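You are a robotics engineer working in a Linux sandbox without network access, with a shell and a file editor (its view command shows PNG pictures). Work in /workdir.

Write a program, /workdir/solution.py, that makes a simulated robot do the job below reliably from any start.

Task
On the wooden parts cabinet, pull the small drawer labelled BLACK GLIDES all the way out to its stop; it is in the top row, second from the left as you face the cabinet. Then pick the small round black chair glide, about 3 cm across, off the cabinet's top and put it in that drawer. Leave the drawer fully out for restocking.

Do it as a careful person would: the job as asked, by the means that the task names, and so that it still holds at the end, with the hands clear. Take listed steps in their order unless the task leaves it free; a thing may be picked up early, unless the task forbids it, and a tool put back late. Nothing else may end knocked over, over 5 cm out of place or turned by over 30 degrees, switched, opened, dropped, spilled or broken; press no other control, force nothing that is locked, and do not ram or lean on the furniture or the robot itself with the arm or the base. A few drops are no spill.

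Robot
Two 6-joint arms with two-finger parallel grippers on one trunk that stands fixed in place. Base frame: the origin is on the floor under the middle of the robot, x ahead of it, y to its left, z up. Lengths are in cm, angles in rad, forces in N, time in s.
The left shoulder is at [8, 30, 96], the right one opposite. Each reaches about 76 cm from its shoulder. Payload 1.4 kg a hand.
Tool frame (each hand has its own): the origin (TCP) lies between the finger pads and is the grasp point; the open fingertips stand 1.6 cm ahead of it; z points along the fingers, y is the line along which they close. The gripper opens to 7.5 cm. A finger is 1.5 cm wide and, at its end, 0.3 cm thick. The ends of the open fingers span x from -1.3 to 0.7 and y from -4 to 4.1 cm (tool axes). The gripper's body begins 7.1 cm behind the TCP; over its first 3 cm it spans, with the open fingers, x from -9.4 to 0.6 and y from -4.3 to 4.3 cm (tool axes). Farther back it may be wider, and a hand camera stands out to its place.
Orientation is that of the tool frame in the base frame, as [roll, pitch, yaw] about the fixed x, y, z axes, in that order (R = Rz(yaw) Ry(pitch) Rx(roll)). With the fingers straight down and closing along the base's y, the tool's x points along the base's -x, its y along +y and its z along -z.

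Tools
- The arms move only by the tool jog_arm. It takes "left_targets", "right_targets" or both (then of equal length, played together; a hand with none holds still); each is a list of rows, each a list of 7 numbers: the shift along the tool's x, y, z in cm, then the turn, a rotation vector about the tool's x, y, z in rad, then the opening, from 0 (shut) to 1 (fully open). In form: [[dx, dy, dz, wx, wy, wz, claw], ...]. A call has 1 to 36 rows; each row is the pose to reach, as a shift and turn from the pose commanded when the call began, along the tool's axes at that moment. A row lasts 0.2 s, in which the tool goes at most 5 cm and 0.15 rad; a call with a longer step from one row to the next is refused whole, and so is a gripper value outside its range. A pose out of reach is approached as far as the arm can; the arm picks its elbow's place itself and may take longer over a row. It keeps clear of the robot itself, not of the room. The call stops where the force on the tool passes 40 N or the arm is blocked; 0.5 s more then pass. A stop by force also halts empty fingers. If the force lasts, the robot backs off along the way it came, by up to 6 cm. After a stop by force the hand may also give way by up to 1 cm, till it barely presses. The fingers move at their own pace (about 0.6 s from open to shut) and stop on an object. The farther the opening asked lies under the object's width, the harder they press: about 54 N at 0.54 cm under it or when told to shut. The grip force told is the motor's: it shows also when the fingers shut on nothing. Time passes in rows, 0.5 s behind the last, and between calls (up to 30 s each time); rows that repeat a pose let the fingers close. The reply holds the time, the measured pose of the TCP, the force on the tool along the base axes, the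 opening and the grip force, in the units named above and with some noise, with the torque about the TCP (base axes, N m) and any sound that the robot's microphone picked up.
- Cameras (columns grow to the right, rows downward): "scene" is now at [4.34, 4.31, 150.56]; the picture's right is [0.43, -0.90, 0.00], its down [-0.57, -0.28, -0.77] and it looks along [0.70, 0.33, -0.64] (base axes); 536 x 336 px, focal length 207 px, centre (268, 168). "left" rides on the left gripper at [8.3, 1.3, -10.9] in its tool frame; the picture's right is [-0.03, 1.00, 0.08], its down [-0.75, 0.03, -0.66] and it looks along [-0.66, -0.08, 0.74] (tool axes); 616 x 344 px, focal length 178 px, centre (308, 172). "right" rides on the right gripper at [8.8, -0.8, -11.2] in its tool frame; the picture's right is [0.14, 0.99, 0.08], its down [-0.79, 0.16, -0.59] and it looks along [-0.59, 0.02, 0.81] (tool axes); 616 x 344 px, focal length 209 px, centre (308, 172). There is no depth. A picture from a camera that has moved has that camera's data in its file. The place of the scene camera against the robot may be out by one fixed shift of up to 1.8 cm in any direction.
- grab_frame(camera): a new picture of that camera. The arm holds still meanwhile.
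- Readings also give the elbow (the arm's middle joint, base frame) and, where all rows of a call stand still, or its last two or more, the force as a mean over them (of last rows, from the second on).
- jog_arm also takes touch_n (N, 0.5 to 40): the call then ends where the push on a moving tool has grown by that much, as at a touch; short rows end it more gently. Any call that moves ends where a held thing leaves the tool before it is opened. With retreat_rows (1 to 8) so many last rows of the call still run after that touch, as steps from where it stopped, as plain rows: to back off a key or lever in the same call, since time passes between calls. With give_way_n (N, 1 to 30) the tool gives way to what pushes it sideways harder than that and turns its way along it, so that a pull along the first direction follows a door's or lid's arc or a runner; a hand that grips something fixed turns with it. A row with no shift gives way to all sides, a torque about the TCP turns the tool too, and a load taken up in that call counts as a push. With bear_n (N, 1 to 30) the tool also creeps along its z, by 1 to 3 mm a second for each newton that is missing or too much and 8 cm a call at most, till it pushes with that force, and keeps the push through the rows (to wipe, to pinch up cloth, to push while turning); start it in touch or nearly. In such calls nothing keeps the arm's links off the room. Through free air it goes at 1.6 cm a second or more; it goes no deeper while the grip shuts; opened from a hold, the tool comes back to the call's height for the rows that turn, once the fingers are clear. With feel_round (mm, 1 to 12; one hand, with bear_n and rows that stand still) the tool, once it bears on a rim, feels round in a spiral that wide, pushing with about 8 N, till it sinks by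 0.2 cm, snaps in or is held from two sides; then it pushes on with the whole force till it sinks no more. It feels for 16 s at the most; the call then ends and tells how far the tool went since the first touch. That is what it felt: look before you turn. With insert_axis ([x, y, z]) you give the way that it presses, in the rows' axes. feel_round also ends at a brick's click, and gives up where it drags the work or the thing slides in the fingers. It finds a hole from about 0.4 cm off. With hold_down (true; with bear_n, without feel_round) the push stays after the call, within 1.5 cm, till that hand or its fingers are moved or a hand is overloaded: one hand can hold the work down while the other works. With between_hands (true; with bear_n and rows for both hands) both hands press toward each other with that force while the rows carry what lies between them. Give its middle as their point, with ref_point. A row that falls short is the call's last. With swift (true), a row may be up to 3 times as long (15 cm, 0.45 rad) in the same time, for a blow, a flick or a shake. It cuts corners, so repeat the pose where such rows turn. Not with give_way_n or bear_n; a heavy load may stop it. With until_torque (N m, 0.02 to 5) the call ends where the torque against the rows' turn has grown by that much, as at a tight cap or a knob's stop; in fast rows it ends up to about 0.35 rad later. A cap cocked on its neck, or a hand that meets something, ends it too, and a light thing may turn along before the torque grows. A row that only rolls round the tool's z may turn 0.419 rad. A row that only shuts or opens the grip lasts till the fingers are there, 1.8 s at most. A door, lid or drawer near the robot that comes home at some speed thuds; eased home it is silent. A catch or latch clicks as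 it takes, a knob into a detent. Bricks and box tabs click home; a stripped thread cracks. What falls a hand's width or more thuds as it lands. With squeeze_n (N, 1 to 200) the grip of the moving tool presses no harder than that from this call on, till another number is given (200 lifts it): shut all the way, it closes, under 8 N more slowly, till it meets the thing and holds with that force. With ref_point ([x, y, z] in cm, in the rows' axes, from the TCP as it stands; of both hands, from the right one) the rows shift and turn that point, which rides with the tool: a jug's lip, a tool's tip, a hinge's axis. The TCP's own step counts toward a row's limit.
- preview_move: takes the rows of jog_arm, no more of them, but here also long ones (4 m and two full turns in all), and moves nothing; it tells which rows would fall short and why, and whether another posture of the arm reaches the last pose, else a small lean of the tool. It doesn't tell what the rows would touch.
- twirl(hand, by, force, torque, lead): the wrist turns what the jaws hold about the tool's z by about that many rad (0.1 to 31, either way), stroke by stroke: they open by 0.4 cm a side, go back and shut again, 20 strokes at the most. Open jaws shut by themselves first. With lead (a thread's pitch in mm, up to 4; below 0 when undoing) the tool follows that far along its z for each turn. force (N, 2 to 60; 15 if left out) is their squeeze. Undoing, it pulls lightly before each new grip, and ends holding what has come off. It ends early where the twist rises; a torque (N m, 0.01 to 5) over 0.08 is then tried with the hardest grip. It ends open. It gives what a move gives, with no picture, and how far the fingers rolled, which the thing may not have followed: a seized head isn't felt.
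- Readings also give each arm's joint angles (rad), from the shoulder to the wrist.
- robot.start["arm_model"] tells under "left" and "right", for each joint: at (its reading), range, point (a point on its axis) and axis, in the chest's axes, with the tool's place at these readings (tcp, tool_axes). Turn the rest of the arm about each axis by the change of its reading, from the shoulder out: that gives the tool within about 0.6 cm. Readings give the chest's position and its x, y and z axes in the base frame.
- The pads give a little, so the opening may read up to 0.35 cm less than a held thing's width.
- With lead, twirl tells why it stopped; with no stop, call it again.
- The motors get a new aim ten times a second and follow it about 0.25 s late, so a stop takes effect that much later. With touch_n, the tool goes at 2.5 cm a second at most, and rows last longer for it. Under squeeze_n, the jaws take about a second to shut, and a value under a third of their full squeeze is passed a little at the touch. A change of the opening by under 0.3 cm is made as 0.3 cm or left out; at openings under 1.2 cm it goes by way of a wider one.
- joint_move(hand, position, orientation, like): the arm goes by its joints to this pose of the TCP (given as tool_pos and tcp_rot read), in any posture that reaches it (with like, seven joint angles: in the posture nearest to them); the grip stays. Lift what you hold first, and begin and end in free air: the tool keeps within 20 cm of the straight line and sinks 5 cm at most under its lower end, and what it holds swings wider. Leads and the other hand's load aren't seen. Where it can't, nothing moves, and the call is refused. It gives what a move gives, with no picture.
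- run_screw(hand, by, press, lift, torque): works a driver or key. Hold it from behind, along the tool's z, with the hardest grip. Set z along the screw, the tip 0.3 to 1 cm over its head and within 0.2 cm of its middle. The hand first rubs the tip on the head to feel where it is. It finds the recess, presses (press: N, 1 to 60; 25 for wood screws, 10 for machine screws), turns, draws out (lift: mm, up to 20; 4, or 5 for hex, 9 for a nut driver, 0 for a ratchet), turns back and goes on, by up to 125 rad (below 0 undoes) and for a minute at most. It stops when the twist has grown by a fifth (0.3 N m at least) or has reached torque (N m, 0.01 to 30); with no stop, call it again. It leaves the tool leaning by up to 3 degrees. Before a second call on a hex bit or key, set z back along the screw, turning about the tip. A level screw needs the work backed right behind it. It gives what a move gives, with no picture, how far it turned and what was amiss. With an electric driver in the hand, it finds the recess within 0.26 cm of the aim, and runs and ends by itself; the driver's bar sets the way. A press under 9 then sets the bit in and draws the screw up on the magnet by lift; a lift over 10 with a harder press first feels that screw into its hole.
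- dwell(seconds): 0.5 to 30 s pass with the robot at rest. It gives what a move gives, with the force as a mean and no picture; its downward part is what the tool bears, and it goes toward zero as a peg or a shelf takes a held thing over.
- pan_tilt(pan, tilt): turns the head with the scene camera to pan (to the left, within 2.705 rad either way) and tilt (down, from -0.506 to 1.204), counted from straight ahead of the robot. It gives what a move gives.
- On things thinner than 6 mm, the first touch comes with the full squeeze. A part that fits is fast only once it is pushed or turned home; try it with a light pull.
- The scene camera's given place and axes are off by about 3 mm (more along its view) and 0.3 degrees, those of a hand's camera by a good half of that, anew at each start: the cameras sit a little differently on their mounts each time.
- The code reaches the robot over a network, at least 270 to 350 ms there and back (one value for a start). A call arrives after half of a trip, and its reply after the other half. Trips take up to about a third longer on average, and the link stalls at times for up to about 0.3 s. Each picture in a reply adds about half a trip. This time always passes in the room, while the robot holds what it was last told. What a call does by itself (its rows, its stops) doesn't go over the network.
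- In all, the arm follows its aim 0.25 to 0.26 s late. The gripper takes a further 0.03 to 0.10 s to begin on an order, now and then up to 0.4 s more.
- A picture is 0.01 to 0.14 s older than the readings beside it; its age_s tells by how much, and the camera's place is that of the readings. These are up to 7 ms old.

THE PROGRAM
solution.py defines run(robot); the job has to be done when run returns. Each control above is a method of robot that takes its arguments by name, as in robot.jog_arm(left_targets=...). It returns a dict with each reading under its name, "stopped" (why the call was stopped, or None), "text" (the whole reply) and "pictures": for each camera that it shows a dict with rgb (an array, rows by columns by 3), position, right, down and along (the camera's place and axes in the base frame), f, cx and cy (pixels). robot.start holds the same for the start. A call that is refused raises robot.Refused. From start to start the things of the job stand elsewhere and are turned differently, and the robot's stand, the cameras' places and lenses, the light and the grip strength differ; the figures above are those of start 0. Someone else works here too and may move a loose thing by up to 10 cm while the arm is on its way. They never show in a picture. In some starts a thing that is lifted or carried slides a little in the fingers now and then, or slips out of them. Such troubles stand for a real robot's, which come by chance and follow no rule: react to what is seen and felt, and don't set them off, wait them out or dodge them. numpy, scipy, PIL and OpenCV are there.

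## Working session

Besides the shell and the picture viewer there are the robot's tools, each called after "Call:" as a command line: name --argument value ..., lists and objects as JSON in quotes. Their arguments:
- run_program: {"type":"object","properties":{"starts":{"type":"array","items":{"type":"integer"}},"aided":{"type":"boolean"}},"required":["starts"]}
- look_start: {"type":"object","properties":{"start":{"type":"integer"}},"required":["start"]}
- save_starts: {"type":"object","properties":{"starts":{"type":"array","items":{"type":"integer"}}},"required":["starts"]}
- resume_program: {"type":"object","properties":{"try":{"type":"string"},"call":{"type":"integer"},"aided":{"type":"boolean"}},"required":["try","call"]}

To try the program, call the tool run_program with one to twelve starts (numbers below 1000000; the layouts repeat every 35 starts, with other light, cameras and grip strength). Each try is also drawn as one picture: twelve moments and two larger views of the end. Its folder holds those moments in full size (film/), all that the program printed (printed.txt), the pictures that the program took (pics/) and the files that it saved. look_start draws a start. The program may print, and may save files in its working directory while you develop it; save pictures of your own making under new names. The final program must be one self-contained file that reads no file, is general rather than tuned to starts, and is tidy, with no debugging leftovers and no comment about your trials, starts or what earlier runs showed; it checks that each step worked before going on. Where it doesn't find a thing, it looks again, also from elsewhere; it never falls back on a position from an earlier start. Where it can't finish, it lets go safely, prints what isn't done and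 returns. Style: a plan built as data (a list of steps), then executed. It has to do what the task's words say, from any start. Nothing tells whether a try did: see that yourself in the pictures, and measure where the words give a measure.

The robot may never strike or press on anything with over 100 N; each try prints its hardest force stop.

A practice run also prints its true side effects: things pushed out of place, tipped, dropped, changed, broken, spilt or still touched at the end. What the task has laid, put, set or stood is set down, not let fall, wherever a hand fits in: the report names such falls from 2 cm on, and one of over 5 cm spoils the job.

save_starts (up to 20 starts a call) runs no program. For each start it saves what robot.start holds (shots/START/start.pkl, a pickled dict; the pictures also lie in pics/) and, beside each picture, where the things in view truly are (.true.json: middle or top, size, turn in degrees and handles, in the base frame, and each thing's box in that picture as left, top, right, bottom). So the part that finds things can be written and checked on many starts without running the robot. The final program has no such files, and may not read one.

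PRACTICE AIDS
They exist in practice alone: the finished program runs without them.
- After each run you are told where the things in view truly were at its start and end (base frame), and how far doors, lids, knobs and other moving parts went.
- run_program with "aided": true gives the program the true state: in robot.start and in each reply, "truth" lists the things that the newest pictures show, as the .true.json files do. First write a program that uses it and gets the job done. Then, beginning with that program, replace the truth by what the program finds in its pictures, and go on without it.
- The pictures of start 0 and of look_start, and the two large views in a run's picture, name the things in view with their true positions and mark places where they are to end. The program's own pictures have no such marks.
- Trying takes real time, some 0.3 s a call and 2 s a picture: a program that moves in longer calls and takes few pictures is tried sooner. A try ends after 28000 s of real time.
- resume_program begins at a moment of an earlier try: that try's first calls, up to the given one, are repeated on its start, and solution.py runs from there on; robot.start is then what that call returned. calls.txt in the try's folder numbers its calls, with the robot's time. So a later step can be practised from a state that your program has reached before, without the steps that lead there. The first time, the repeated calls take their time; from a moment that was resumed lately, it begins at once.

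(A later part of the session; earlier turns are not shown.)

```bash
sed -n 420,830p /workdir/solution.py
```

```text
    """One picture. Its tint (red over blue) tells wood from labels, wall, floor and dark things."""

    def __init__(self, picture, parts):
        self.rgb = np.asarray(picture["rgb"], np.float32)
        self.pose = camera_pose(picture)
        self.f, self.centre = picture["f"], np.array([picture["cx"], picture["cy"]]) - 0.5
        self.size = np.array(self.rgb.shape[1::-1])
        self.tint = cv2.GaussianBlur(np.log((self.rgb[..., 0] + 12) / (self.rgb[..., 2] + 12)), (0, 0), 0.9)
        self.light = cv2.GaussianBlur(np.log(self.rgb.mean(2) + 25), (0, 0), 0.9)
        self.channels = self.red, self.green, blue = cv2.split(cv2.GaussianBlur(self.rgb, (0, 0), 0.6))
        self.warmth = self.tint + (self.red - blue) / 150
        self.hidden = self.cover(parts)
        self.edge_distance = np.array([self.distances(self.tint, True), self.distances(self.light, False)])

    def cover(self, parts):
        """The pixels behind the robot's parts, each given as spheres in the base frame."""
        mask = np.zeros(self.rgb.shape[:2], np.uint8)
        for part in parts:
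            skin = apply(inv(self.pose), (part[:, None, :3] + part[:, None, 3:] * BALL).reshape(-1, 3))
            skin = skin[skin[:, 2] > 0.5]
            if len(skin) > 2:
                cv2.fillConvexPoly(mask, cv2.convexHull(np.int32(self.project(np.eye(4), skin).round())), 1)
        return mask > 0

    def distances(self, image, signed):
        """For each direction, every pixel's distance from the nearest edge that rises that way."""
        gx, gy = (cv2.Sobel(image, cv2.CV_32F, 1 - k, k) / 8 for k in (0, 1))
        least = 1000 * max(0.012, 3 * np.median(np.hypot(gx, gy)))
        edge = (cv2.Canny(np.int16(1000 * gx), np.int16(1000 * gy), least, 1.6 * least, L2gradient=True) > 0)
        edge &= ~self.hidden
        heading, maps = np.arctan2(gy, gx), []
        for k in range(BINS):
            agree = np.cos(heading - 2 * np.pi * k / BINS)
            chosen = edge & ((agree if signed else np.abs(agree)) > 0.91)
            maps.append(np.minimum(cv2.distanceTransform(np.uint8(~chosen), cv2.DIST_L2, 3), 99))
        return maps

    def project(self, eye, points):
        """Pixels of points, for a camera at the pose (or poses) eye in the points' frame."""
        local = apply(inv(eye), points)
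        return self.f * local[..., :2] / np.maximum(local[..., 2:], 1e-3) + self.centre

    def edge_normals(self, eye, points, along, toward):
        """Pixels of points on edges, and the edges' normals in the picture on the side of toward."""
        pixels = self.project(eye, points)
        normals = (self.project(eye, points + 0.1 * along) - pixels)[..., ::-1] * [10, -10]
        side = ((self.project(eye, points + 0.1 * toward) - pixels) * normals).sum(-1, keepdims=True)
        return pixels, normals * np.sign(side)

    def rays(self, eye, pixels):
        flat = (np.asarray(pixels, float) - self.centre) / self.f
        return unit(np.concatenate([flat, np.ones_like(flat[..., :1])], -1)) @ eye[:3, :3].T

    def index(self, pixels):
        """Row and column of pixels, and whether the picture shows the room there."""
        clipped = np.clip(pixels, 2, self.size - 3)
        column, row = np.moveaxis(np.int32(clipped + 0.5), -1, 0)
        return row, column, (clipped == pixels).all(-1) & ~self.hidden[row, column]

    def nearness(self, pixels, normals, crease, width, unseen=0.0):
        """1 on an edge with that normal, falling off over the given width."""
        row, column, shown = self.index(pixels)
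        bins = np.int32(np.rint(np.arctan2(normals[..., 1], normals[..., 0]) * BINS / (2 * np.pi))) % BINS
        away = self.edge_distance[np.int32(crease), bins, row, column]
        return np.where(shown, 1 / (1 + (away / width) ** 2), unseen)


class Outline:
    """The model's edges that a camera should see, with normals that point to the wooden side."""

    def __init__(self, view, eye, boxes, border=0):
        points, along, edge, drawer = boxes.edges()
        pixels = view.project(eye, points)
        keep = np.flatnonzero(((pixels > -border) & (pixels < view.size + border)).all(1))
        keep = keep[np.unique(np.c_[edge[keep], pixels[keep] // 5], axis=0, return_index=True)[1]]
        points, along, drawer, pixels = points[keep], along[keep], drawer[keep], pixels[keep]
        normals = unit(view.project(eye, points + 0.01 * along) - pixels)[:, ::-1] * [1, -1]
        depth, stuff, face = map(np.array, zip(*[
            boxes.cast(eye[:3, 3], view.rays(eye, pixels + side * normals)) for side in (1.2, -1.2, 0)]))
        wooden = stuff[:2] == WOOD
        keep = (depth[2] > np.linalg.norm(points - eye[:3, 3], axis=1) - 0.15) & (face[0] != face[1])
        normals[wooden[1]] *= -1
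        self.points, self.normals, self.drawer = points[keep], normals[keep], drawer[keep]
        self.crease = (wooden[0] == wooden[1])[keep]

    def match(self, view, pixels, reach):
        """The picture's edges next to these pixels, and their weights. A step toward the wood's tint counts most."""
        steps = np.arange(-reach - 1, reach + 1.1, 0.5)
        across = pixels[:, None] + steps[:, None] * self.normals[:, None]
        normals = self.normals[:, None]

        def profile(image, ahead=0.0):
            return np.mean([sample(image, across + ahead * normals + k * normals[..., ::-1] * [1, -1])
                            for k in (-1.5, 0, 1.5)], 0)

        colours = np.array([profile(channel) for channel in view.channels])
        rise = np.linalg.norm(ndimage.gaussian_filter1d(colours, 1.0, axis=2, order=1, mode="nearest"), axis=0)
        rise /= colours.mean((0, 2))[:, None] + 20
        warmer = np.clip((profile(view.warmth, 2.5) - profile(view.warmth, -2.5)) / 0.2, -1, 1)
        fitting = np.where(self.crease[:, None], 0.5 - 0.2 * np.abs(warmer), 0.4 + 0.6 * warmer)
        peaks = (rise[:, 1:-1] >= np.maximum(rise[:, :-2], rise[:, 2:])) * (np.sqrt(rise) * fitting)[:, 1:-1]
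        each, best = np.arange(len(rise)), 1 + (peaks * (1 - 0.3 * (steps[1:-1] / reach) ** 2)).argmax(1)
        before, peak, after = (rise[each, best + k] for k in (-1, 0, 1))
        nudge = 0.25 * (after - before) / np.maximum(2 * peak - before - after, 1e-6)
        found = pixels + (steps[best] + np.clip(nudge, -1, 1))[:, None] * self.normals
        weight = np.clip(peak / 0.015 - 0.7, 0, 1) * fitting[each, best] * (peaks.max(1) > 0)
        return found, weight * view.index(found)[2]


def anneal(score, spread, widths, count=1200):
    """The offsets, about as wide as spread, that make score(offsets, width) greatest."""
    kept = np.zeros((1, len(spread)))
    for k, width in enumerate(widths):
        tries = kept[RNG.integers(len(kept), size=count)]
        tries = np.vstack([kept, tries + RNG.normal(size=tries.shape) * spread * 0.55 ** k])
        merit = score(tries, width) - 0.002 * ((tries / spread) ** 2).sum(1)
        kept = tries[np.argsort(-merit)[:25]]
    return kept[0]


def label_merit(view, eye, k, outs, screens):
    """How well the picture shows a drawer's label at each of these openings."""
    across, up = np.linspace(*LABEL_X, 12)[1:-1], np.linspace(*LABEL_Z, 5)[1:-1]
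    rim = np.array([(x, FRONT_Y[0], z, 0, 0, s) for z, s in zip(LABEL_Z, (-1, 1)) for x in across]
                   + [(x, FRONT_Y[0], z, s, 0, 0) for x, s in zip(LABEL_X, (-1, 1)) for z in up])
    column, row = DRAWERS[k]
    points, outward = rim[:, :3] + PITCH * [column, 0, row] - outs[:, None, None] * Y, rim[:, 3:]
    pixels, normals = view.edge_normals(eye, points, np.cross(outward, Y), outward)
    in_sight = screens.in_sight(eye[:3, 3], points) & (unit(points - eye[:3, 3])[..., 1] > 0.2)
    return np.where(in_sight, view.nearness(pixels, normals, 0, 1.5, 0.3), 0.3).mean(1)


def measure_drawers(view, eye, cabinet):
    """Slides each drawer to where the picture shows its label; the wanted one only while it counts as unseen."""
    for k, out in enumerate(cabinet.out):
        screens = Boxes().add(TOP_X, TOP_Y, TOP_Z)
        if k != WANTED:
            add_tray(screens, cabinet.out[WANTED])
        elif cabinet.seen[k]:
            continue
        outs = np.arange(0, max(AJAR + 0.7, (out + 1.5) * (k == WANTED)), 0.05)
        merit = label_merit(view, eye, k, outs, screens) + 0.06 * (outs == 0) - 0.15 * (outs < out - 4)
        if merit.max() > 0.58:
            cabinet.out[k], cabinet.seen[k] = outs[merit > merit.max() - 0.01].mean(), True


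Fit = namedtuple("Fit", "quality offsets scatter")


def fit_eye(view, eyes, cabinet, widths, stretch=1.0):
    """Fits a camera's pose in the cabinet frame, and the open drawers with it.

    eyes gives the pose for six offsets, each likely to be about 1 in size; the search is wider by stretch.
    The fit's quality is the share of the model's edges that the picture bears out.
    """
    outline = Outline(view, eyes(np.zeros(6)), cabinet.looks(), 20)
    if len(outline.points) < 40:
        return Fit(0.0, np.zeros(6), np.eye(6))
    few = slice(None, None, len(outline.points) // 350 + 1)
    slide = np.outer((outline.drawer[few] == WANTED) & (cabinet.out[WANTED] > 0) & ~cabinet.seen[WANTED], -Y)
    offsets = anneal(lambda tries, width: view.nearness(
        view.project(eyes(tries[:, :6]), outline.points[few] + tries[:, 6, None, None] * slide),
        outline.normals[few], outline.crease[few], width, 0.4).mean(1), np.r_[[stretch] * 6, 0.5], widths)
    cabinet.out[WANTED] += offsets[6] * slide.any()
    for reach in (5, 3, 2):
        eye = eyes(offsets[:6])
        measure_drawers(view, eye, cabinet)
        outline = Outline(view, eye, cabinet.looks())
        found, weight = outline.match(view, view.project(eye, outline.points), reach)
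        loose = np.intersect1d(np.flatnonzero(cabinet.out > 0), outline.drawer)
        slides = 0.2 * (outline.drawer[:, None] == loose)
        offsets = np.r_[offsets[:6], np.zeros(len(loose))]

        def misses(v):
            points = outline.points - np.outer(slides @ v[6:], Y)
            return ((view.project(eyes(v[:6]), points) - found) * outline.normals).sum(1)

        for _ in range(3):
            trust = 0.22 * np.sqrt(weight) / (1 + (misses(offsets) / (reach - 1)) ** 2)
            solution = optimize.least_squares(lambda v: np.r_[trust * misses(v), v], offsets, max_nfev=3)
            offsets = solution.x
    cabinet.out[loose] += 0.2 * offsets[6:]
    row, column, shown = view.index(found)
    agree = (weight > 0.2) & (np.abs(misses(offsets)) < 1.3)
    shown &= ~outline.crease & (agree | (view.red[row, column] > 0.5 * np.median(view.red)))
    return Fit((agree & shown).sum() / max(shown.sum(), 50), offsets[:6], inv(solution.jac.T @ solution.jac)[:6, :6])


def cabinet_guesses(view, count=6):
    """Cabinet frames, within the arms' reach, whose silhouette fits the picture best."""
    hull = Boxes().add(TOP_X, TOP_Y, TOP_Z, outlined=True).add(BODY_X, BODY_Y, (-HEIGHT, 0), outlined=True)
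    points, along, edge, _ = hull.edges(6.0)
    keep = np.where(edge < 12, points[:, 2] > -0.1, points[:, 2] < -12)
    keep &= (edge < 12) | (np.arange(len(edge)) % 2 == 0)
    points, along, box = points[keep], along[keep], edge[keep] // 12
    faces = np.sign(points - np.array(hull.poses)[box, :3, 3]) * (1 - along)
    x, y = grid(np.arange(25, 100, 2.5), np.arange(-60, 80, 2.5))
    guesses = []
    for yaw in np.radians(np.arange(-180, 180, 3)):
        frames = pose(turn(Z, yaw), np.c_[x, y, np.full(len(x), HEIGHT)])
        eyes = inv(frames) @ view.pose
        in_room = eyes[:, 1, 3] < TOP_Y[1] - 10
        frames, eyes = frames[in_room], eyes[in_room]
        rim = (((eyes[:, None, :3, 3] - points) * faces > 0).sum(-1) == 1)
        pixels, normals = view.edge_normals(eyes, points, along, -faces)
        length = np.minimum(np.linalg.norm(normals, axis=-1) * (1 + box), 2.5)
        merit = ((view.nearness(pixels, normals, 0, 4.0, 0.3) - 0.35) * rim * length).sum(1)
        guesses += [(merit[k], frames[k]) for k in np.argsort(-merit)[:6]]
    chosen = []
    for _, frame in sorted(guesses, key=lambda guess: -guess[0]):
        if all(np.abs(apply(frame, points) - apply(other, points)).max() > 7 for other in chosen):
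            chosen.append(frame)
            if len(chosen) == count:
                break
    return chosen


def fit_cabinet(view, guess):
    """Brings a guess of the cabinet's frame in line with a picture of the head camera: quality and frame."""
    def eyes(offsets):
        change = twist(offsets * [2.0, 2.0, 0.8, 0.004, 0.004, 0.04])
        return shift(10 * X) @ change @ shift(-10 * X) @ inv(guess) @ view.pose

    fit = fit_eye(view, eyes, Cabinet(guess), (4, 3, 2, 1.5))
    frame = view.pose @ inv(eyes(fit.offsets))
    return fit.quality, pose(turn(Z, yaw_of(frame)), frame[:3, 3])


SPOKES = turn(Z, np.arange(20) * np.pi / 10)[:, :, 0]

Sighting = namedtuple("Sighting", "merit place")
NO_SIGHTING = Sighting(0.0, None)
FAINT, PLAUSIBLE, LIKELY, SURE = 0.15, 0.4, 0.5, 0.66


def glide_outline(view, eye, places, size):
    """Pixels round the outlines of glides that stand at these places, and their outward normals."""
    toward = eye[:3, 3] - places[:, None]
    flanks = unit(np.cross(toward, Z)) * np.repeat([1, -1], 4)[:, None]
    spokes = np.broadcast_to(SPOKES, (len(places), *SPOKES.shape))
    rim = 0.9 * GLIDE_RADIUS * spokes + GLIDE_HEIGHT * Z * ((toward * spokes).sum(-1, keepdims=True) < GLIDE_RADIUS)
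    sides = GLIDE_RADIUS * flanks + GLIDE_HEIGHT * np.outer(np.tile(np.linspace(0.4, 0.8, 4), 2), Z)
    points = places[:, None] + np.reshape(size, (-1, 1, 1)) * np.hstack([rim, sides])
    along = np.hstack([np.cross(spokes, Z), Z + 0 * flanks])
    pixels, normals = view.edge_normals(eye, points, along, points - places[:, None] - GLIDE_HEIGHT / 2 * Z)
    return pixels, unit(normals)


def glide_merit(view, eye, places, size, reach):
    """How much each place looks like a black disc on a lighter ground, from 0 to 1."""
    pixels, normals = glide_outline(view, eye, places, size)
    middle = pixels.mean(1, keepdims=True)
    outside, inside = (sample(view.red, pixels + side * reach * normals) for side in (1, -1))
    core = sample(view.red, (pixels + middle) / 2)
    step = np.clip(2 * (outside - np.maximum(inside, core)) / (outside + 10), 0, None)
    return np.where(view.index(pixels)[2], np.tanh(step), 0.15).mean(1)


def search_glide(view, eye, plane, xs, ys, clutter=None):
    """The likeliest place for the middle of the glide's foot on a patch of a plane, with its merit."""
    x, y = grid(np.arange(*xs, 0.3), np.arange(*ys, 0.3))
    places = apply(plane, np.c_[x, y, 0 * x])
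    row, column, shown = view.index(view.project(eye, places + GLIDE_HEIGHT / 2 * Z))
    places = places[shown & black_things(view, eye)[row, column]]
    if clutter:
        over_edge = Boxes().add(TOP_X, TOP_Y, TOP_Z).in_sight(eye[:3, 3], places + GLIDE_HEIGHT / 2 * Z)
        places = places[over_edge & (clutter.gap(eye, places) > 0)]
    if not len(places):
        return NO_SIGHTING
    scale = view.f / np.linalg.norm(places.mean(0) - eye[:3, 3])
    merits = glide_merit(view, eye, places, 1, 1 + 0.3 * scale)
    place, axes = places[merits.argmax()], plane[:3, :2].T
    change = anneal(lambda tries, reach: glide_merit(view, eye, place + tries[:, :2] @ axes, 1 + tries[:, 2], reach),
                    np.array([0.3, 0.3, 0.1]), (2.5, 2, 1.5, 1.2, 1.2), 300)
    return Sighting(merits.max(), place + change[:2] @ axes)


def spot_glide(view, eye, clutter, xs, ys, z):
    """The glide on a level patch, where neither a battery nor the top hides that."""
    return search_glide(view, eye, shift(z * Z), xs, ys, clutter)


def track_glide(view, eye, place):
    """The glide near a known place, which is corrected only across the line of sight."""
    ray = unit(place - eye[:3, 3])
    across = unit(np.cross(eye[:3, 1], ray))
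    return search_glide(view, eye, pose(np.array([across, np.cross(ray, across), ray]).T, place), *[(-1.5, 1.6)] * 2)


def wood_colour(view, eye, image):
    """The value that an image has on the lit wood of the top."""
    x, y = grid(np.arange(TOP_X[0], 20), np.arange(*TOP_Y))
    row, column, shown = view.index(view.project(eye, np.c_[x, y, 0 * x]))
    if shown.sum() < 10:
        raise Failed("the picture doesn't show the cabinet's top")
    row, column = row[shown], column[shown]
    warmth = view.warmth[row, column]
    return np.median(image[row, column][warmth >= np.percentile(warmth, 75)])


def black_things(view, eye):
    return (view.red < 0.6 * wood_colour(view, eye, view.red)) & (view.tint < 0.6 * wood_colour(view, eye, view.tint))


def battery_pixels(view, eye):
    """The pixels that may show a battery: black or a glaring grey, with an orange handle and small print."""
    orange = view.tint + 2 * np.log((view.red + 12) / (view.green + 12))
    light, tint = (image / wood_colour(view, eye, image) for image in (view.red, view.tint))
    mask = (light < np.minimum(1.2 - tint, 0.9)) | (orange > wood_colour(view, eye, orange) + 0.22)
    mask = cv2.morphologyEx(np.uint8(mask), cv2.MORPH_CLOSE, np.ones((9, 9), np.uint8))
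    return ndimage.binary_dilation(mask)


# ---------------------------------------------------------------- paths

LEVERS = np.array([45, 45, 35, 22, 22, 12])
SLACK = 2.0


def joint_line(a, b, step=0.04):
    return np.linspace(a, b, int(np.abs(b - a).max() / step) + 2)


def way_out(arm, distance, start, margin):
    """Small steps of the joints that lead out of a narrow place."""
    steps = np.array(grid(*np.outer(0.7 / LEVERS, [0, -1, 1]))).T
    path = [start]
    for _ in range(20):
        q = np.clip(path[-1] + steps, np.minimum(start, arm.model.low + 0.1), np.maximum(start, arm.model.high - 0.1))
        places, radii = arm.spheres(q, arm.width)
        lack = np.linalg.norm(np.maximum(margin + radii - distance(places), 0), 8, axis=1)
        lack += 2 * np.maximum(SLACK - arm.model.slack(q), 0)
        best = np.argmin(lack + 0.1 * np.linalg.norm(places - places[0], axis=-1).max(1))
        if best == 0:
            break
        path.append(q[best])
    return path


def find_path(arm, distance, start, goal, margin):
    """Joint angles that lead from start to goal in free air, or None."""
    ends, model, opening = np.array([start, goal]), arm.model, arm.width
    end_places, radii = arm.spheres(ends, opening)
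    end_gaps, end_slacks = distance(end_places) - radii, model.slack(ends)

    def advance(a, b):
        """The farthest point that a straight way from a toward b gets to; it stops well short of an obstacle."""
        line = joint_line(a, b)
        places, _ = arm.spheres(line, opening)
        away = np.linalg.norm(places[:, None] - end_places, axis=-1)
        needed = np.minimum(margin, (end_gaps - 0.15 + 0.15 * away).min(1))
        clear = (distance(places) - radii >= needed).all(1)
        clear &= model.slack(line) >= np.minimum(SLACK, (end_slacks - 0.15 + 0.15 * away.max(2)).min(1))
        return b if clear.all() else line[int(0.7 * clear.argmin())]

    def free(a, b):
        return advance(a, b) is b

    def shorten(path):
        for _ in range(2):
            points = np.vstack([np.linspace(a, b, 5)[:-1] for a, b in zip(path, path[1:])] + [path[-1]])
            path, i = [points[0]], 0
            while i < len(points) - 1:
                i = next((j for j in range(len(points) - 1, i + 1, -1) if free(points[i], points[j])), i + 1)
                path.append(points[i])
            path.reverse()
        return path

    if free(start, goal):
        return [start, goal]
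    low = np.maximum(model.low + 0.12, ends.min(0) - 0.8)
    high = np.minimum(model.high - 0.12, ends.max(0) + 0.8)
    trees = [[way[:k + 1] for k in range(len(way))] for way in (way_out(arm, distance, q, margin) for q in ends)]

    def grow(tree, toward, limit):
        branch = min(tree, key=lambda branch: np.abs(branch[-1] - toward) @ LEVERS)
        share = limit / max(np.abs(toward - branch[-1]).max(), limit)
        tip = advance(branch[-1], toward if share == 1 else branch[-1] + share * (toward - branch[-1]))
        if tip is not toward and np.array_equal(tip, branch[-1]):
            return None
        tree.append(branch + [tip])
        return tree[-1]

    for k in range(1500):
        mine = grow(trees[k % 2], RNG.uniform(low, high), 0.6)
        other = mine and grow(trees[1 - k % 2], mine[-1], 10)
        if other and other[-1] is mine[-1]:
            path = mine + other[-2::-1]
            return shorten(path[::-1] if k % 2 else path)
    return None


# ---------------------------------------------------------------- moving

FOLDED = np.array([0.0, -0.85, 2.1, 1.35, np.pi / 2, 0.0])
GUARD_N = 22
MOST_DOUBT = 3.2
LEAST_EASE, FAIR_EASE = 0.25, 0.45
# The likely size of an arm's errors, and of their change over a long move: the cabinet's
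# frame (shift and turn), the six joints, and the camera's mount (shift and turn).
ERRORS = np.repeat([1.0, 0.007, 0.007, 0.04, 0.17, 0.003], 3)
DRIFT = np.repeat([0.05, 0.001, 0.003, 0.003, 0.02, 0.001], 3)


def apart(a, b):
    """How far poses lie apart, a radian counting as 15 cm."""
    cosine = ((a[..., :3, :3] * b[..., :3, :3]).sum((-1, -2)) - 1) / 2
    return np.linalg.norm(a[..., :3, 3] - b[..., :3, 3], axis=-1) + 15 * np.arccos(np.clip(cosine, -1, 1))


def blend(a, b, n):
```

```bash
sed -n 830,1365p /workdir/solution.py | head -c 29500
```

```text
def blend(a, b, n):
    """n poses on the straight way from a to b, without a."""
    share, spin = np.arange(1, n + 1)[:, None] / n, rotvec(b @ inv(a))[..., None, :]
    R = Rotation.from_rotvec((share * spin).reshape(-1, 3)).as_matrix().reshape(a.shape[:-2] + (n, 3, 3))
    return pose(R @ a[..., None, :3, :3], a[..., None, :3, 3] + share * (b - a)[..., None, :3, 3])


def between(a, b, step):
    return blend(a, b, int(apart(a, b) / step) + 1)


class Arm:
    """One arm. Poses are those of the true tool in the cabinet frame, unless they are called readings.

    The readings are out by centimetres and degrees. A Kalman filter learns the errors from the hand's camera.
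    """

    def __init__(self, job, side):
        self.job, self.side = job, side
        start = job.readings
        chest = pose(np.array(start["chest axes"]).T, start["chest position"])
        camera = inv(self.reading) @ camera_pose(start["pictures"][side])
        self.model = ArmModel(start["arm_model"][side], chest, camera)
        self.lens = View(start["pictures"][side], self.parts(side))
        self.aim, self.opening = self.reading, self.width
        self.error, self.scatter, self.seen_at = 0 * ERRORS, np.diag(ERRORS ** 2), None

    def read(self, name):
        return np.array(self.job.readings[f"{self.side}_{name}"], float)

    @property
    def reading(self):
        return pose(Rotation.from_euler("xyz", self.read("tcp_rot")).as_matrix(), self.read("tool_pos"))

    @property
    def joints(self):
        return self.model.inverse(self.reading)

    @property
    def width(self):
        return float(self.read("width"))

    @property
    def folded(self):
        return np.abs(self.joints - FOLDED).max() < 0.15

    @property
    def pose(self):
        return self.pose_at(self.joints)

    def base(self, error):
        """The robot's base frame in the cabinet frame."""
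        return twist(error[..., :6]) @ inv(self.job.cabinet.frame)

    def pose_at(self, q):
        return self.base(self.error) @ self.model.forward(q + self.error[6:12])

    def eye(self, error):
        tool = self.base(error) @ self.model.forward(self.joints + error[..., 6:12])
        return tool @ self.model.camera @ twist(error[..., 12:])

    def posture(self, poses):
        """What the joints read at these poses."""
        return self.model.inverse(inv(self.base(self.error)) @ poses) - self.error[6:12]

    def reading_for(self, poses):
        return self.model.forward(self.posture(poses))

    def doubt(self, T):
        """How far the hand may be from where it is thought to be, at this pose."""
        return MOST_DOUBT if self.seen_at is None else min(MOST_DOUBT, 0.4 + 0.06 * apart(T, self.seen_at))

    def parts(self, camera):
        """The spheres of this arm that may hide the room from a camera."""
        if camera == self.side:
            return [np.c_[apply(self.reading, part[:, :3]), part[:, 3] + 0.45]
                    for part in self.model.hand_parts(self.width)[:4]]
        places, radii = self.model.spheres(self.joints, self.width)
        return list(np.c_[places, radii + 1.5][:, None])

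    def picture(self):
        """A view of the hand's camera, and the camera's pose."""
        return self.job.view(self.side), self.eye(self.error)

    def glance(self, gauge=False):
        """Takes a picture and learns from it where the hand truly is. Gives view and eye, or None.

        With gauge, it also measures anew how far the wanted drawer is out.
        """
        view, cabinet = self.job.view(self.side), self.job.cabinet
        cabinet.seen[WANTED] &= not gauge
        drift, fits = DRIFT ** 2 * min(1, self.doubt(self.pose) / 2), []
        for distrust, handicap in ((0, 0), (0.4, 0.1), (1, 0.2)):
            if all(fit[0] < 0.98 - handicap for fit in fits):
                fits.append(self.fit(view, self.scatter + np.diag(drift + (distrust * ERRORS) ** 2), handicap))
        quality, error, scatter, seen = max(fits, key=lambda fit: fit[0])
        if quality < 0.45:
            return None
        if cabinet.seen[WANTED] or not seen.seen[WANTED]:
            seen.out[WANTED] = cabinet.out[WANTED]
        cabinet.out, cabinet.seen = seen.out, seen.seen
        self.error, self.scatter = error, scatter
        self.seen_at = self.pose
        return view, self.eye(error)

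    def fit(self, view, scatter, handicap):
        """What a picture makes of the errors: its quality, the errors, their scatter, and the cabinet as shown."""
        causes, cabinet = np.linalg.cholesky(scatter).T, copy.deepcopy(self.job.cabinet)
        effects = inv(self.eye(self.error)) @ self.eye(self.error + causes)
        causes = np.linalg.qr(np.c_[effects[:, :3, 3], rotvec(effects)])[0].T @ causes
        widths = (10, 7, 5, 3, 2, 2) if np.linalg.norm(rotvec(effects)) > 0.03 else (4, 3, 2, 2)
        fit = fit_eye(view, lambda offsets: self.eye(self.error + offsets @ causes), cabinet, widths, 1.5)
        scatter = scatter + causes.T @ (fit.scatter - np.eye(6)) @ causes
        return fit.quality - handicap, self.error + fit.offsets @ causes, scatter, cabinet

    def look(self, gauge=False):
        """Like glance, but it fails unless this picture, or one from close by, tells where the hand is."""
        sight = self.glance(gauge) or self.glance(gauge)
        if sight is None and self.doubt(self.pose) > 0.8:
            raise Failed(f"the {self.side} camera doesn't show the cabinet where it should be")
        return sight or self.picture()

    def room(self, out=None, others_folded=True):
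        """A function that tells how far points are from all that this arm must not touch.

        Given how far the wanted drawer is out, it leaves that drawer's knob free to be gripped.
        """
        cabinet = self.job.cabinet
        boxes = cabinet.solids(cabinet.out[WANTED] if out is None else out)
        if out is None:
            boxes.add(*KNOB_BOX, cabinet.drawer_frame(WANTED) @ shift(KNOB))
        for other in self.job.arms:
            if other is not self:
                places, radii = other.model.spheres(FOLDED if others_folded else other.joints, other.width)
                span = np.c_[(places - radii[:, None]).min(0), (places + radii[:, None]).max(0)]
                boxes.add(*span, inv(cabinet.frame))
        return lambda points: np.minimum(boxes.distance(points), cabinet.clutter.distance(points))

    def spheres(self, q, opening):
        """The spheres of hand and arm in the cabinet frame, at these readings of the joints."""
        places, radii = self.model.spheres(q + self.error[6:12], opening)
        return apply(self.base(self.error), places), radii

    def ease(self, poses, opening, room):
        """How well the arm can take these poses: 1 or more with room to spare, below 0 not at all."""
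        q = self.posture(poses)
        spare = np.minimum(q - self.model.low, self.model.high - q).min(-1)
        able = spare > 0
        ease = np.where(able, np.minimum(spare / 0.25, 1.5), spare - 2)
        if able.any():
            places, radii = self.spheres(q[able], opening)
            wanted = LEEWAY + 0.07 * np.minimum(np.linalg.norm(places - poses[able][:, None, :3, 3], axis=-1), 25)
            free = ((room(places) - radii) / wanted).min(-1)
            ease[able] = np.min([ease[able], free, self.model.slack(q[able]) / (1.5 * SLACK)], 0)
        return ease

    def follow(self, readings, pressing=False, **options):
        """Plays poses, given as readings. Tells whether they were played to the end.

        The rows count from the motors' aim, which is not told: it is kept track of, and drawn toward the readings.
        """
        for first in range(0, len(readings), 36):
            part = readings[first:first + 36]
            change = inv(self.aim) @ part
            rows = np.c_[change[:, :3, 3], rotvec(change), np.full(len(part), min(self.opening / FULL_OPEN, 1))]
            reply = self.job.call("jog_arm", **{f"{self.side}_targets": rows.tolist()}, **options)
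            cut_short = reply["stopped"] or "out of reach" in reply["text"]
            self.aim = part[-1] if pressing else blend(part[-1], self.reading, 5)[0]
            if cut_short or not pressing and apart(self.aim, self.reading) > 1.6:
                self.aim = self.reading
            if cut_short:
                return False
        return True

    def move(self, target, step=1.5, **options):
        return self.follow(between(self.aim, self.reading_for(target), step), **options)

    def creep(self, target, **options):
        """Moves slowly, and stops at a touch."""
        return self.move(target, 0.5, touch_n=GUARD_N, **options)

    def push(self, way, step):
        """Moves the aim on, whether or not the hand has followed it so far."""
        goal = shift(self.job.cabinet.frame[:3, :3] @ way) @ self.aim
        return self.follow(between(self.aim, goal, step), pressing=True)

    def relax(self):
        """Takes most of the strain off a hand that holds something fixed or heavy."""
        self.follow(blend(self.aim, self.reading, 3)[:2], pressing=True)

    def miss(self, target):
        return np.linalg.norm(self.pose[:3, 3] - target[:3, 3])

    def expect(self, target, within):
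        if self.miss(target) > within:
            raise Failed(f"the {self.side} hand was held up {self.miss(target):.1f} cm from its aim")

    def approach(self, target):
        if not self.creep(target):
            self.creep(target)
        self.expect(target, 2.0)

    def arrive(self, target, within=0.6):
        """Creeps to a pose. The soft joints overshoot up and down, so the last bit is made in parts."""
        if self.miss(target) > 1.2:
            self.approach(shift(unit((self.pose - target)[:3, 3])) @ target)
        for _ in range(7):
            if self.miss(target) < 0.35 * within or np.linalg.norm((self.aim - self.reading)[:3, 3]) > 1.6:
                break
            self.push((target - self.pose)[:3, 3] * [1, 1, 0.55], 0.4)
        self.expect(target, within)

    def settle(self, place):
        """Lowers the hand until it rests on something, which should be about at the height of that pose."""
        stalls = 0
        for _ in range(14):
            before = self.pose[2, 3]
            played = self.push(-0.5 * Z, 0.3)
            height = self.pose[2, 3] - place[2, 3]
            stalls = stalls + 1 if before - self.pose[2, 3] < 0.25 else 0
            if stalls >= (2 if height < 0.2 else 3) and height < 1.5:
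                return
            if height < -2 or stalls > 3 or not played:
                break
        self.creep(shift(4 * Z) @ place)
        raise Failed(f"the {self.side} hand doesn't come to rest where it should")

    def grip(self, opening):
        self.opening = opening
        self.follow(np.array([self.aim] * 3), pressing=True)

    def back_off(self):
        """Shifts the hand a little, toward where the arm has more room."""
        ways = shift(np.multiply.outer(np.arange(5), unit(RNG.normal(size=(24, 3))))) @ self.pose
        ease = self.ease(ways, self.width, self.room(others_folded=False))
        best = ease.mean(0).argmax()
        if ease[1:, best].min() > min(ease[0, best], FAIR_EASE):
            self.creep(ways[-1, best])

    def walk(self, poses):
        """Follows closely spaced poses, the slower the nearer things are, and looks where a gap gets narrow."""
        places, radii = self.spheres(self.posture(poses), self.width)
        gaps = (self.room(others_folded=False)(places) - radii).min(1)

        def play(part):
            readings = self.reading_for(poses[part])
            done = self.follow(np.concatenate([between(self.aim, readings[0], 1.5), readings[1:]]))
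            if not done or self.miss(poses[part[-1]]) > 3:
                self.back_off()
                raise Failed(f"the {self.side} arm was stopped on its way")

        part = [0]
        for k in range(1, len(poses)):
            narrowing = gaps[k] < min(gaps[part[-1]] - 0.05, gaps[part].max() - 0.5)
            look = narrowing and self.doubt(poses[k]) > max(gaps[k], 1.0)
            if look or k == len(poses) - 1 or apart(poses[part[-1]], poses[k + 1]) > np.clip(gaps[k], 1.0, 2.2):
                part.append(k)
            if look:
                play(part)
                self.glance()
                part = [k]
        play(part)

    def travel(self, goal):
        """Goes to a pose through free air."""
        room = self.room(others_folded=False)
        for margin in (4.0, 2.5, 1.2):
            path = find_path(self, room, self.joints, self.posture(goal), margin)
            if path:
                q = np.vstack([joint_line(a, b, 0.004) for a, b in zip(path, path[1:])])
                return self.walk(self.pose_at(q))
        raise Failed(f"there is no free way for the {self.side} arm")

    def fold(self):
        if not self.folded:
            self.travel(self.pose_at(FOLDED))

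    def reach(self, goal, opening):
        """Goes to a pose while the other arm is folded away."""
        for other in self.job.arms:
            if other is not self:
                other.fold()
        if opening < self.width - 0.3:
            self.grip(opening)
        self.travel(goal)
        if opening > self.width + 0.3:
            self.grip(opening)


# ---------------------------------------------------------------- choosing poses

FACING = np.array([-Z, -X, Y]).T
DOWN = np.diag([-1.0, 1.0, -1.0])
KNOB_OPENING, GLIDE_OPENING = 4.0, 4.6
ALL_ROUND = (-3.5, 3.5)
OVER_GLIDE, OVER_DRAWER = 6.0, 12.0
PULL_LEAD = 4.0  # how far the soft arm's aim runs ahead of a drawer that it pulls

Choice = namedtuple("Choice", "arm pose ease merit")


def worth(ease):
    return np.log(np.maximum(ease, LEAST_EASE)) + np.minimum(ease / LEAST_EASE - 1, 0)


def search(arm, rate, ranges, count, rounds=6):
    """The best choice over ranges of numbers, for which rate gives poses, ease and cost."""
    low, high = np.array(ranges, float).T
    tries = RNG.uniform(low, high, (count, len(low)))
    for width in np.geomspace(0.12, 0.012, rounds):
        poses, ease, cost = rate(*tries.T)
        best = np.argsort(cost - worth(ease))[:180 // rounds]
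        varied = tries[RNG.choice(best, 2400 // rounds)]
        varied += RNG.normal(size=varied.shape) * (RNG.random(varied.shape) < 3.5 / len(low)) * (high - low) * width
        tries = np.vstack([tries[best], np.clip(varied, low, high)])
    return Choice(arm, poses[best[0]], ease[best[0]], (worth(ease) - cost)[best[0]])


def best_of(choices, failure):
    """The best of the choices that can be carried out; an arm that is at work already is preferred."""
    choices = [choice for choice in choices if choice.ease > LEAST_EASE]
    if not choices:
        raise Failed(failure)
    return max(choices, key=lambda choice: choice.merit - 0.35 * choice.arm.folded)


def easiest(choices):
    return max(choices, key=lambda choice: choice.ease)


def least_ease(arm, tests, opening):
    """The least ease of each candidate over pairs of poses and room. Hopeless ones are dropped early."""
    ease = np.full(len(tests[0][0]), np.inf)
    for poses, room in tests:
        alive = ease > -0.5
        ease[alive] = np.minimum(ease[alive], arm.ease(poses[alive], opening, room))
    return ease


def viewpoint(arm, patch, span, distance, earlier=()):
    """A pose from which the hand's camera shows a patch, given by its frame, and what earlier eyes missed of it."""
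    room, clutter, screens = arm.room(), arm.job.cabinet.clutter, Boxes().add(TOP_X, TOP_Y, TOP_Z)
    add_tray(screens, arm.job.cabinet.out[WANTED])
    x, y = grid(np.linspace(-span[0], span[0], 8), np.linspace(-span[1], span[1], 8))
    targets = apply(patch, np.c_[x, y, 0 * x])
    missed = clutter.distance(targets + Z) > GLIDE_RADIUS
    for eye in earlier:
        missed &= (clutter.gap(eye, targets) < GLIDE_RADIUS) | ~arm.lens.index(arm.lens.project(eye, targets))[2]

    def rate(around, slant, roll, far, nod):
        aimed = patch @ pose(turn(Z, around) @ turn(Y, slant) @ turn(Z, roll - around) @ DOWN)
        eyes = aimed @ pose(turn(X, -nod), -distance * far[:, None] * Z)
        poses = eyes @ inv(arm.model.camera)
        ease = arm.ease(poses, FULL_OPEN, lambda points: room(points) - 2.5)
        shown, able = arm.lens.index(arm.lens.project(eyes, targets))[2], ease > 0
        shown[able] &= screens.in_sight(eyes[able, None, :3, 3], targets)
        cost = 3 * (1 - shown.mean(1)) + 0.7 * slant ** 2 + (far - 1) ** 2
        cost += 0.1 * np.abs(arm.posture(poses) - arm.joints).max(1)
        gained = shown[able][:, missed] & (clutter.gap(eyes[able, None], targets[missed]) > GLIDE_RADIUS)
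        cost[able] -= 2 * gained.sum(1) / (missed.sum() + 1)
        for eye in earlier:
            cost += 1.5 * np.exp(-(np.linalg.norm(eyes[:, :3, 3] - eye[:3, 3], axis=1) / (0.45 * distance)) ** 2)
        return poses, np.minimum(ease, 1), cost

    return search(arm, rate, [ALL_ROUND, (0, 1.0), ALL_ROUND, (0.75, 1.3), (-0.1, 0.5)], 2500)


def knob_grip(arm, out, goal):
    """A grip on the knob, as if the drawer were shut, that serves to pull it from out to goal."""
    rooms = {y: arm.room(y) for y in (out, goal)}

    def rate(roll, pitch, lean, inset):
        R = turn(Y, roll) @ FACING @ turn(Y, pitch) @ turn(X, lean)
        grips = pose(R, KNOB) @ shift(np.outer(inset, X) - 0.7 * Z)
        tests = [(shift(-y * Y) @ grips @ shift(-back * Z), rooms[y])
                 for y, back in ((out, 0), (goal, 0), (goal, 3), (out, 4.5))]
        tests.append((shift(-(goal + PULL_LEAD) * Y) @ grips, rooms[goal]))
        return grips, least_ease(arm, tests, KNOB_OPENING), pitch ** 2 + 3 * lean ** 2 + 3 * (inset - 0.45) ** 2

    return search(arm, rate, [ALL_ROUND, (-1.3, 1.3), (-0.35, 0.35), (0.2, 0.75)], 8000)


def from_above(heading, tilt, lean, places):
    """Poses that have the pads on the axis of a lying glide, and the fingertips just over its foot."""
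    R = turn(Z, heading) @ DOWN @ turn(X, lean) @ turn(Y, -tilt)
    tips = np.array([[x, y, 1.6] for x in (-1.1, 0.7) for y in (-2.0, 2.0)])
    lift = 0.25 - 0.7 * np.abs(lean) - (R @ tips.T)[:, 2].min(1)
    return pose(R, places - (R @ PAD) * [1, 1, 0] + lift[:, None] * Z)


def backed(grips, distance):
    """Poses drawn back from a grip on the glide, between straight up and along the fingers."""
    return shift(distance * unit(Z - grips[..., :3, 2])) @ grips


def standoff(arm, grips):
    """Poses drawn back from a grip on the glide, so far that the camera looks over the top's edge."""
    eye_height = (grips @ arm.model.camera)[..., 2, 3:]
    return backed(grips, np.maximum(OVER_GLIDE, 1.3 * (3 - eye_height)))


def raised(holds, height):
    """Poses over a hold in the drawer, a little farther from the top's edge."""
    return shift(height * (Z - 0.1 * Y)) @ holds


def blindness(arm, poses, glide):
    """How much batteries, before the glide or behind it, hide it from the hand's camera on its way to these poses."""
    eyes, clutter = np.array([standoff(arm, poses), poses]) @ arm.model.camera, arm.job.cabinet.clutter
    before, behind = GLIDE_RADIUS - clutter.gap(eyes, glide), 1 - clutter.gap_behind(eyes, glide)
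    return (np.clip(before, 0, 2) + 0.12 * np.clip(behind, 0, 2)).mean(0)


def glide_grip(arm, glide):
    """A grip on the glide where it lies."""
    room = arm.room()

    def rate(heading, tilt, lean):
        grips = from_above(heading, tilt, lean, glide)
        tests = [(poses, room) for poses in (grips, backed(grips, 3), standoff(arm, grips))]
        cost = 0.7 * (tilt - 0.5) ** 2 + 7 * lean ** 2 + blindness(arm, grips, glide)
        return grips, least_ease(arm, tests, GLIDE_OPENING), cost

    return search(arm, rate, [ALL_ROUND, (-0.4, 1.5), (-0.25, 0.25)], 6000)


def fingertips_on(glide, R):
    """Poses, turned like that, that have the shut fingertips on the middle of a lying glide."""
    tip = [-0.2, 0, 1.6] - np.outer(np.clip(4 * R[:, 2, 0], -0.8, 0.8), X)
    return pose(R, glide + GLIDE_HEIGHT * Z) @ shift(-tip)


def glide_slide(arm, glide):
    """Poses of the shut fingertips on the glide, where it lies and where it is easier to grip."""
    room, top = arm.room(), Boxes().add(TOP_X, TOP_Y, (-99, 99))

    def touch_ease(*touches):
        passed = touches + tuple(standoff(arm, poses) for poses in touches[::2])
        return least_ease(arm, [(poses, lambda points: room(points) - 0.9) for poses in passed], 0)

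    def rate_touch(heading, slant, roll):
        start = fingertips_on(glide, turn(Z, heading) @ DOWN @ turn(Y, -slant) @ turn(Z, roll))
        return start, touch_ease(start), 0.2 * slant ** 2 + blindness(arm, start, glide)

    def rate_slide(bearing, length, grip_heading, grip_tilt, *spin):
        start = fingertips_on(glide, touch.pose[:3, :3] @ Rotation.from_rotvec(np.transpose(spin)).as_matrix())
        track = np.linspace(0.25, 1, 4)[:, None, None] * turn(Z, bearing)[:, :, 0] * length[:, None]
        end, grips = shift(track[-1]) @ start, from_above(grip_heading, grip_tilt, 0, glide + track[-1])
        free = np.minimum(arm.job.cabinet.clutter.distance(glide + track + Z), -top.distance(glide + track) - 1.5)
        ease = np.min([free.min(0) - GLIDE_RADIUS, touch_ease(start, shift(track[1]) @ start, end),
                       least_ease(arm, [(grips, room), (standoff(arm, grips), room)], GLIDE_OPENING)], 0)
        return np.stack([start, end], 1), ease, 0.02 * length + blindness(arm, start, glide)

    touch = search(arm, rate_touch, [ALL_ROUND, (0, 1.3), ALL_ROUND], 8000)
    if touch.ease <= LEAST_EASE:
        return touch
    return search(arm, rate_slide, [ALL_ROUND, (2, 13), ALL_ROUND, (0, 1.3)] + [(-0.2, 0.2)] * 3, 6000, 12)


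def drawer_hold(arm, grip):
    """A pose that sets the glide, taken with that grip, on the drawer's floor."""
    front, room = FRONT_Y[1] - arm.job.cabinet.out[WANTED], arm.room()

    def rate(heading, tilt, lean, x, y):
        holds = from_above(heading, tilt, lean, np.c_[x, front + y, 0 * x + FLOOR_Z])
        tests = [(raised(holds, up), lambda points: room(points) + 0.3) for up in (0, 3, 7, OVER_DRAWER)]
        tipped = np.linalg.norm(holds[:, 2, :3] - grip[2, :3], axis=1)
        turned = np.abs(arm.posture(holds) - arm.posture(grip)).max(1)
        cost = 0.8 * tipped ** 2 + 0.04 * turned ** 2 + 0.01 * (x ** 2 + (y - 6) ** 2)
        return holds, least_ease(arm, tests, 3.6), cost

    return search(arm, rate, [ALL_ROUND, (0, 0.9), (-0.25, 0.25), (-3.5, 3.5), (3, 8)], 6000)


def transfer(arm, glide):
    """A grip on the glide, rated together with the hold that sets it into the drawer, which may be tight."""
    grip = glide_grip(arm, glide)
    hold = drawer_hold(arm, grip.pose)
    return Choice(arm, grip.pose, grip.ease if hold.ease > LEAST_EASE else -1, grip.merit + hold.merit)


def carrying_way(arm, start, end):
    """Poses from start to end that keep the glide low, and over the top or the drawer."""
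    room, ends = arm.room(), arm.posture(np.array([start, end]))
    below = Boxes().add(TOP_X, TOP_Y, (-99, 99)).add(INNER_X, (FRONT_Y[1] - TRAVEL, 9), (-99, 99))

    def corner(near, x, y, z, share, tilt):
        R = arm.pose_at(ends[0] + np.outer(share, ends[1] - ends[0]))[:, :3, :3]
        return pose(R @ turn(Y, -tilt), near[:3, 3] + np.c_[x, y, z])

    def rate(*numbers):
        corners = np.stack(np.broadcast_arrays(start, corner(start, *numbers[:5]), corner(end, *numbers[5:]), end), 1)
        poses = np.concatenate([blend(corners[:, k], corners[:, k + 1], 7) for k in range(3)], 1)
        ease = arm.ease(poses, 3.0, room)
        risk = np.clip(1 + below.distance(poses[..., :3, 3]) / 1.5, 0, 1) + 0.04 * poses[..., 2, 3] + 0.1
        risk += 2 * np.maximum(1 - arm.ease(poses, 3.0, lambda points: room(points) - 1.5), 0) ** 2
        lengths = np.repeat(apart(corners[:, 1:], corners[:, :-1]) / 7, 7, 1)
        return corners, np.minimum(ease.min(1), 1), 0.04 * (risk * lengths).sum(1)

    return search(arm, rate, [(-10, 10), (-10, 10), (-1, 16), (0, 1), (-0.4, 0.4)] * 2, 400, 24)


def places_aside(battery, others, glide):
    """Frames that a battery can be drawn to in a straight line, the nearest first."""
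    top = Boxes().add(TOP_X, TOP_Y, (-99, 99))
    body = Boxes().add(*np.outer(BATTERY_FOOT / 2, [-1, 1]), (0, BATTERY_HEIGHT))
    foot = np.array(grid(*np.outer(BATTERY_FOOT / 2, np.linspace(-1, 1, 5)), [1])).T
    length, bearing = grid([7, 10, 14], np.arange(12) * np.pi / 6)
    ways = turn(Z, bearing)[:, :, 0] * length[:, None]
    goals = shift(ways) @ battery
    free = top.distance(apply(goals, foot)).max(1) <= max(top.distance(apply(battery, foot)).max(), -1.5)
    for share in np.linspace(0.125, 1, 8):
        passing = shift(share * ways) @ battery
        free &= others.distance(apply(passing, foot)).min(1) > 1.2 * share
        free &= body.distance(apply(inv(passing), glide)) > (GLIDE_RADIUS + 1.5) * np.sqrt(share)
    return goals[free]


def battery_move(arm, battery, goal):
    """A grip on a battery's handle, where it stands and at the goal."""
    room = arm.room()

    def rate(flip, tilt, lean):
        heading = yaw_of(battery) + np.pi * (flip > 0)
        start = from_above(heading, tilt, lean, apply(battery, (BATTERY_BODY + 0.1) * Z))
        end = goal @ inv(battery) @ start
        tests = [(backed(poses, back), room) for back in (0, OVER_GLIDE) for poses in (start, end)]
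        return np.stack([start, end], 1), least_ease(arm, tests, GLIDE_OPENING), tilt ** 2 + 20 * lean ** 2

    return search(arm, rate, [(-1, 1), (-0.3, 1.2), (-0.1, 0.1)], 1500)


# ---------------------------------------------------------------- the job

# A battery that is moved: by which arm, its grip where it belongs and where it is now, and a map with both places.
Moved = namedtuple("Moved", "arm home now clutter")
```

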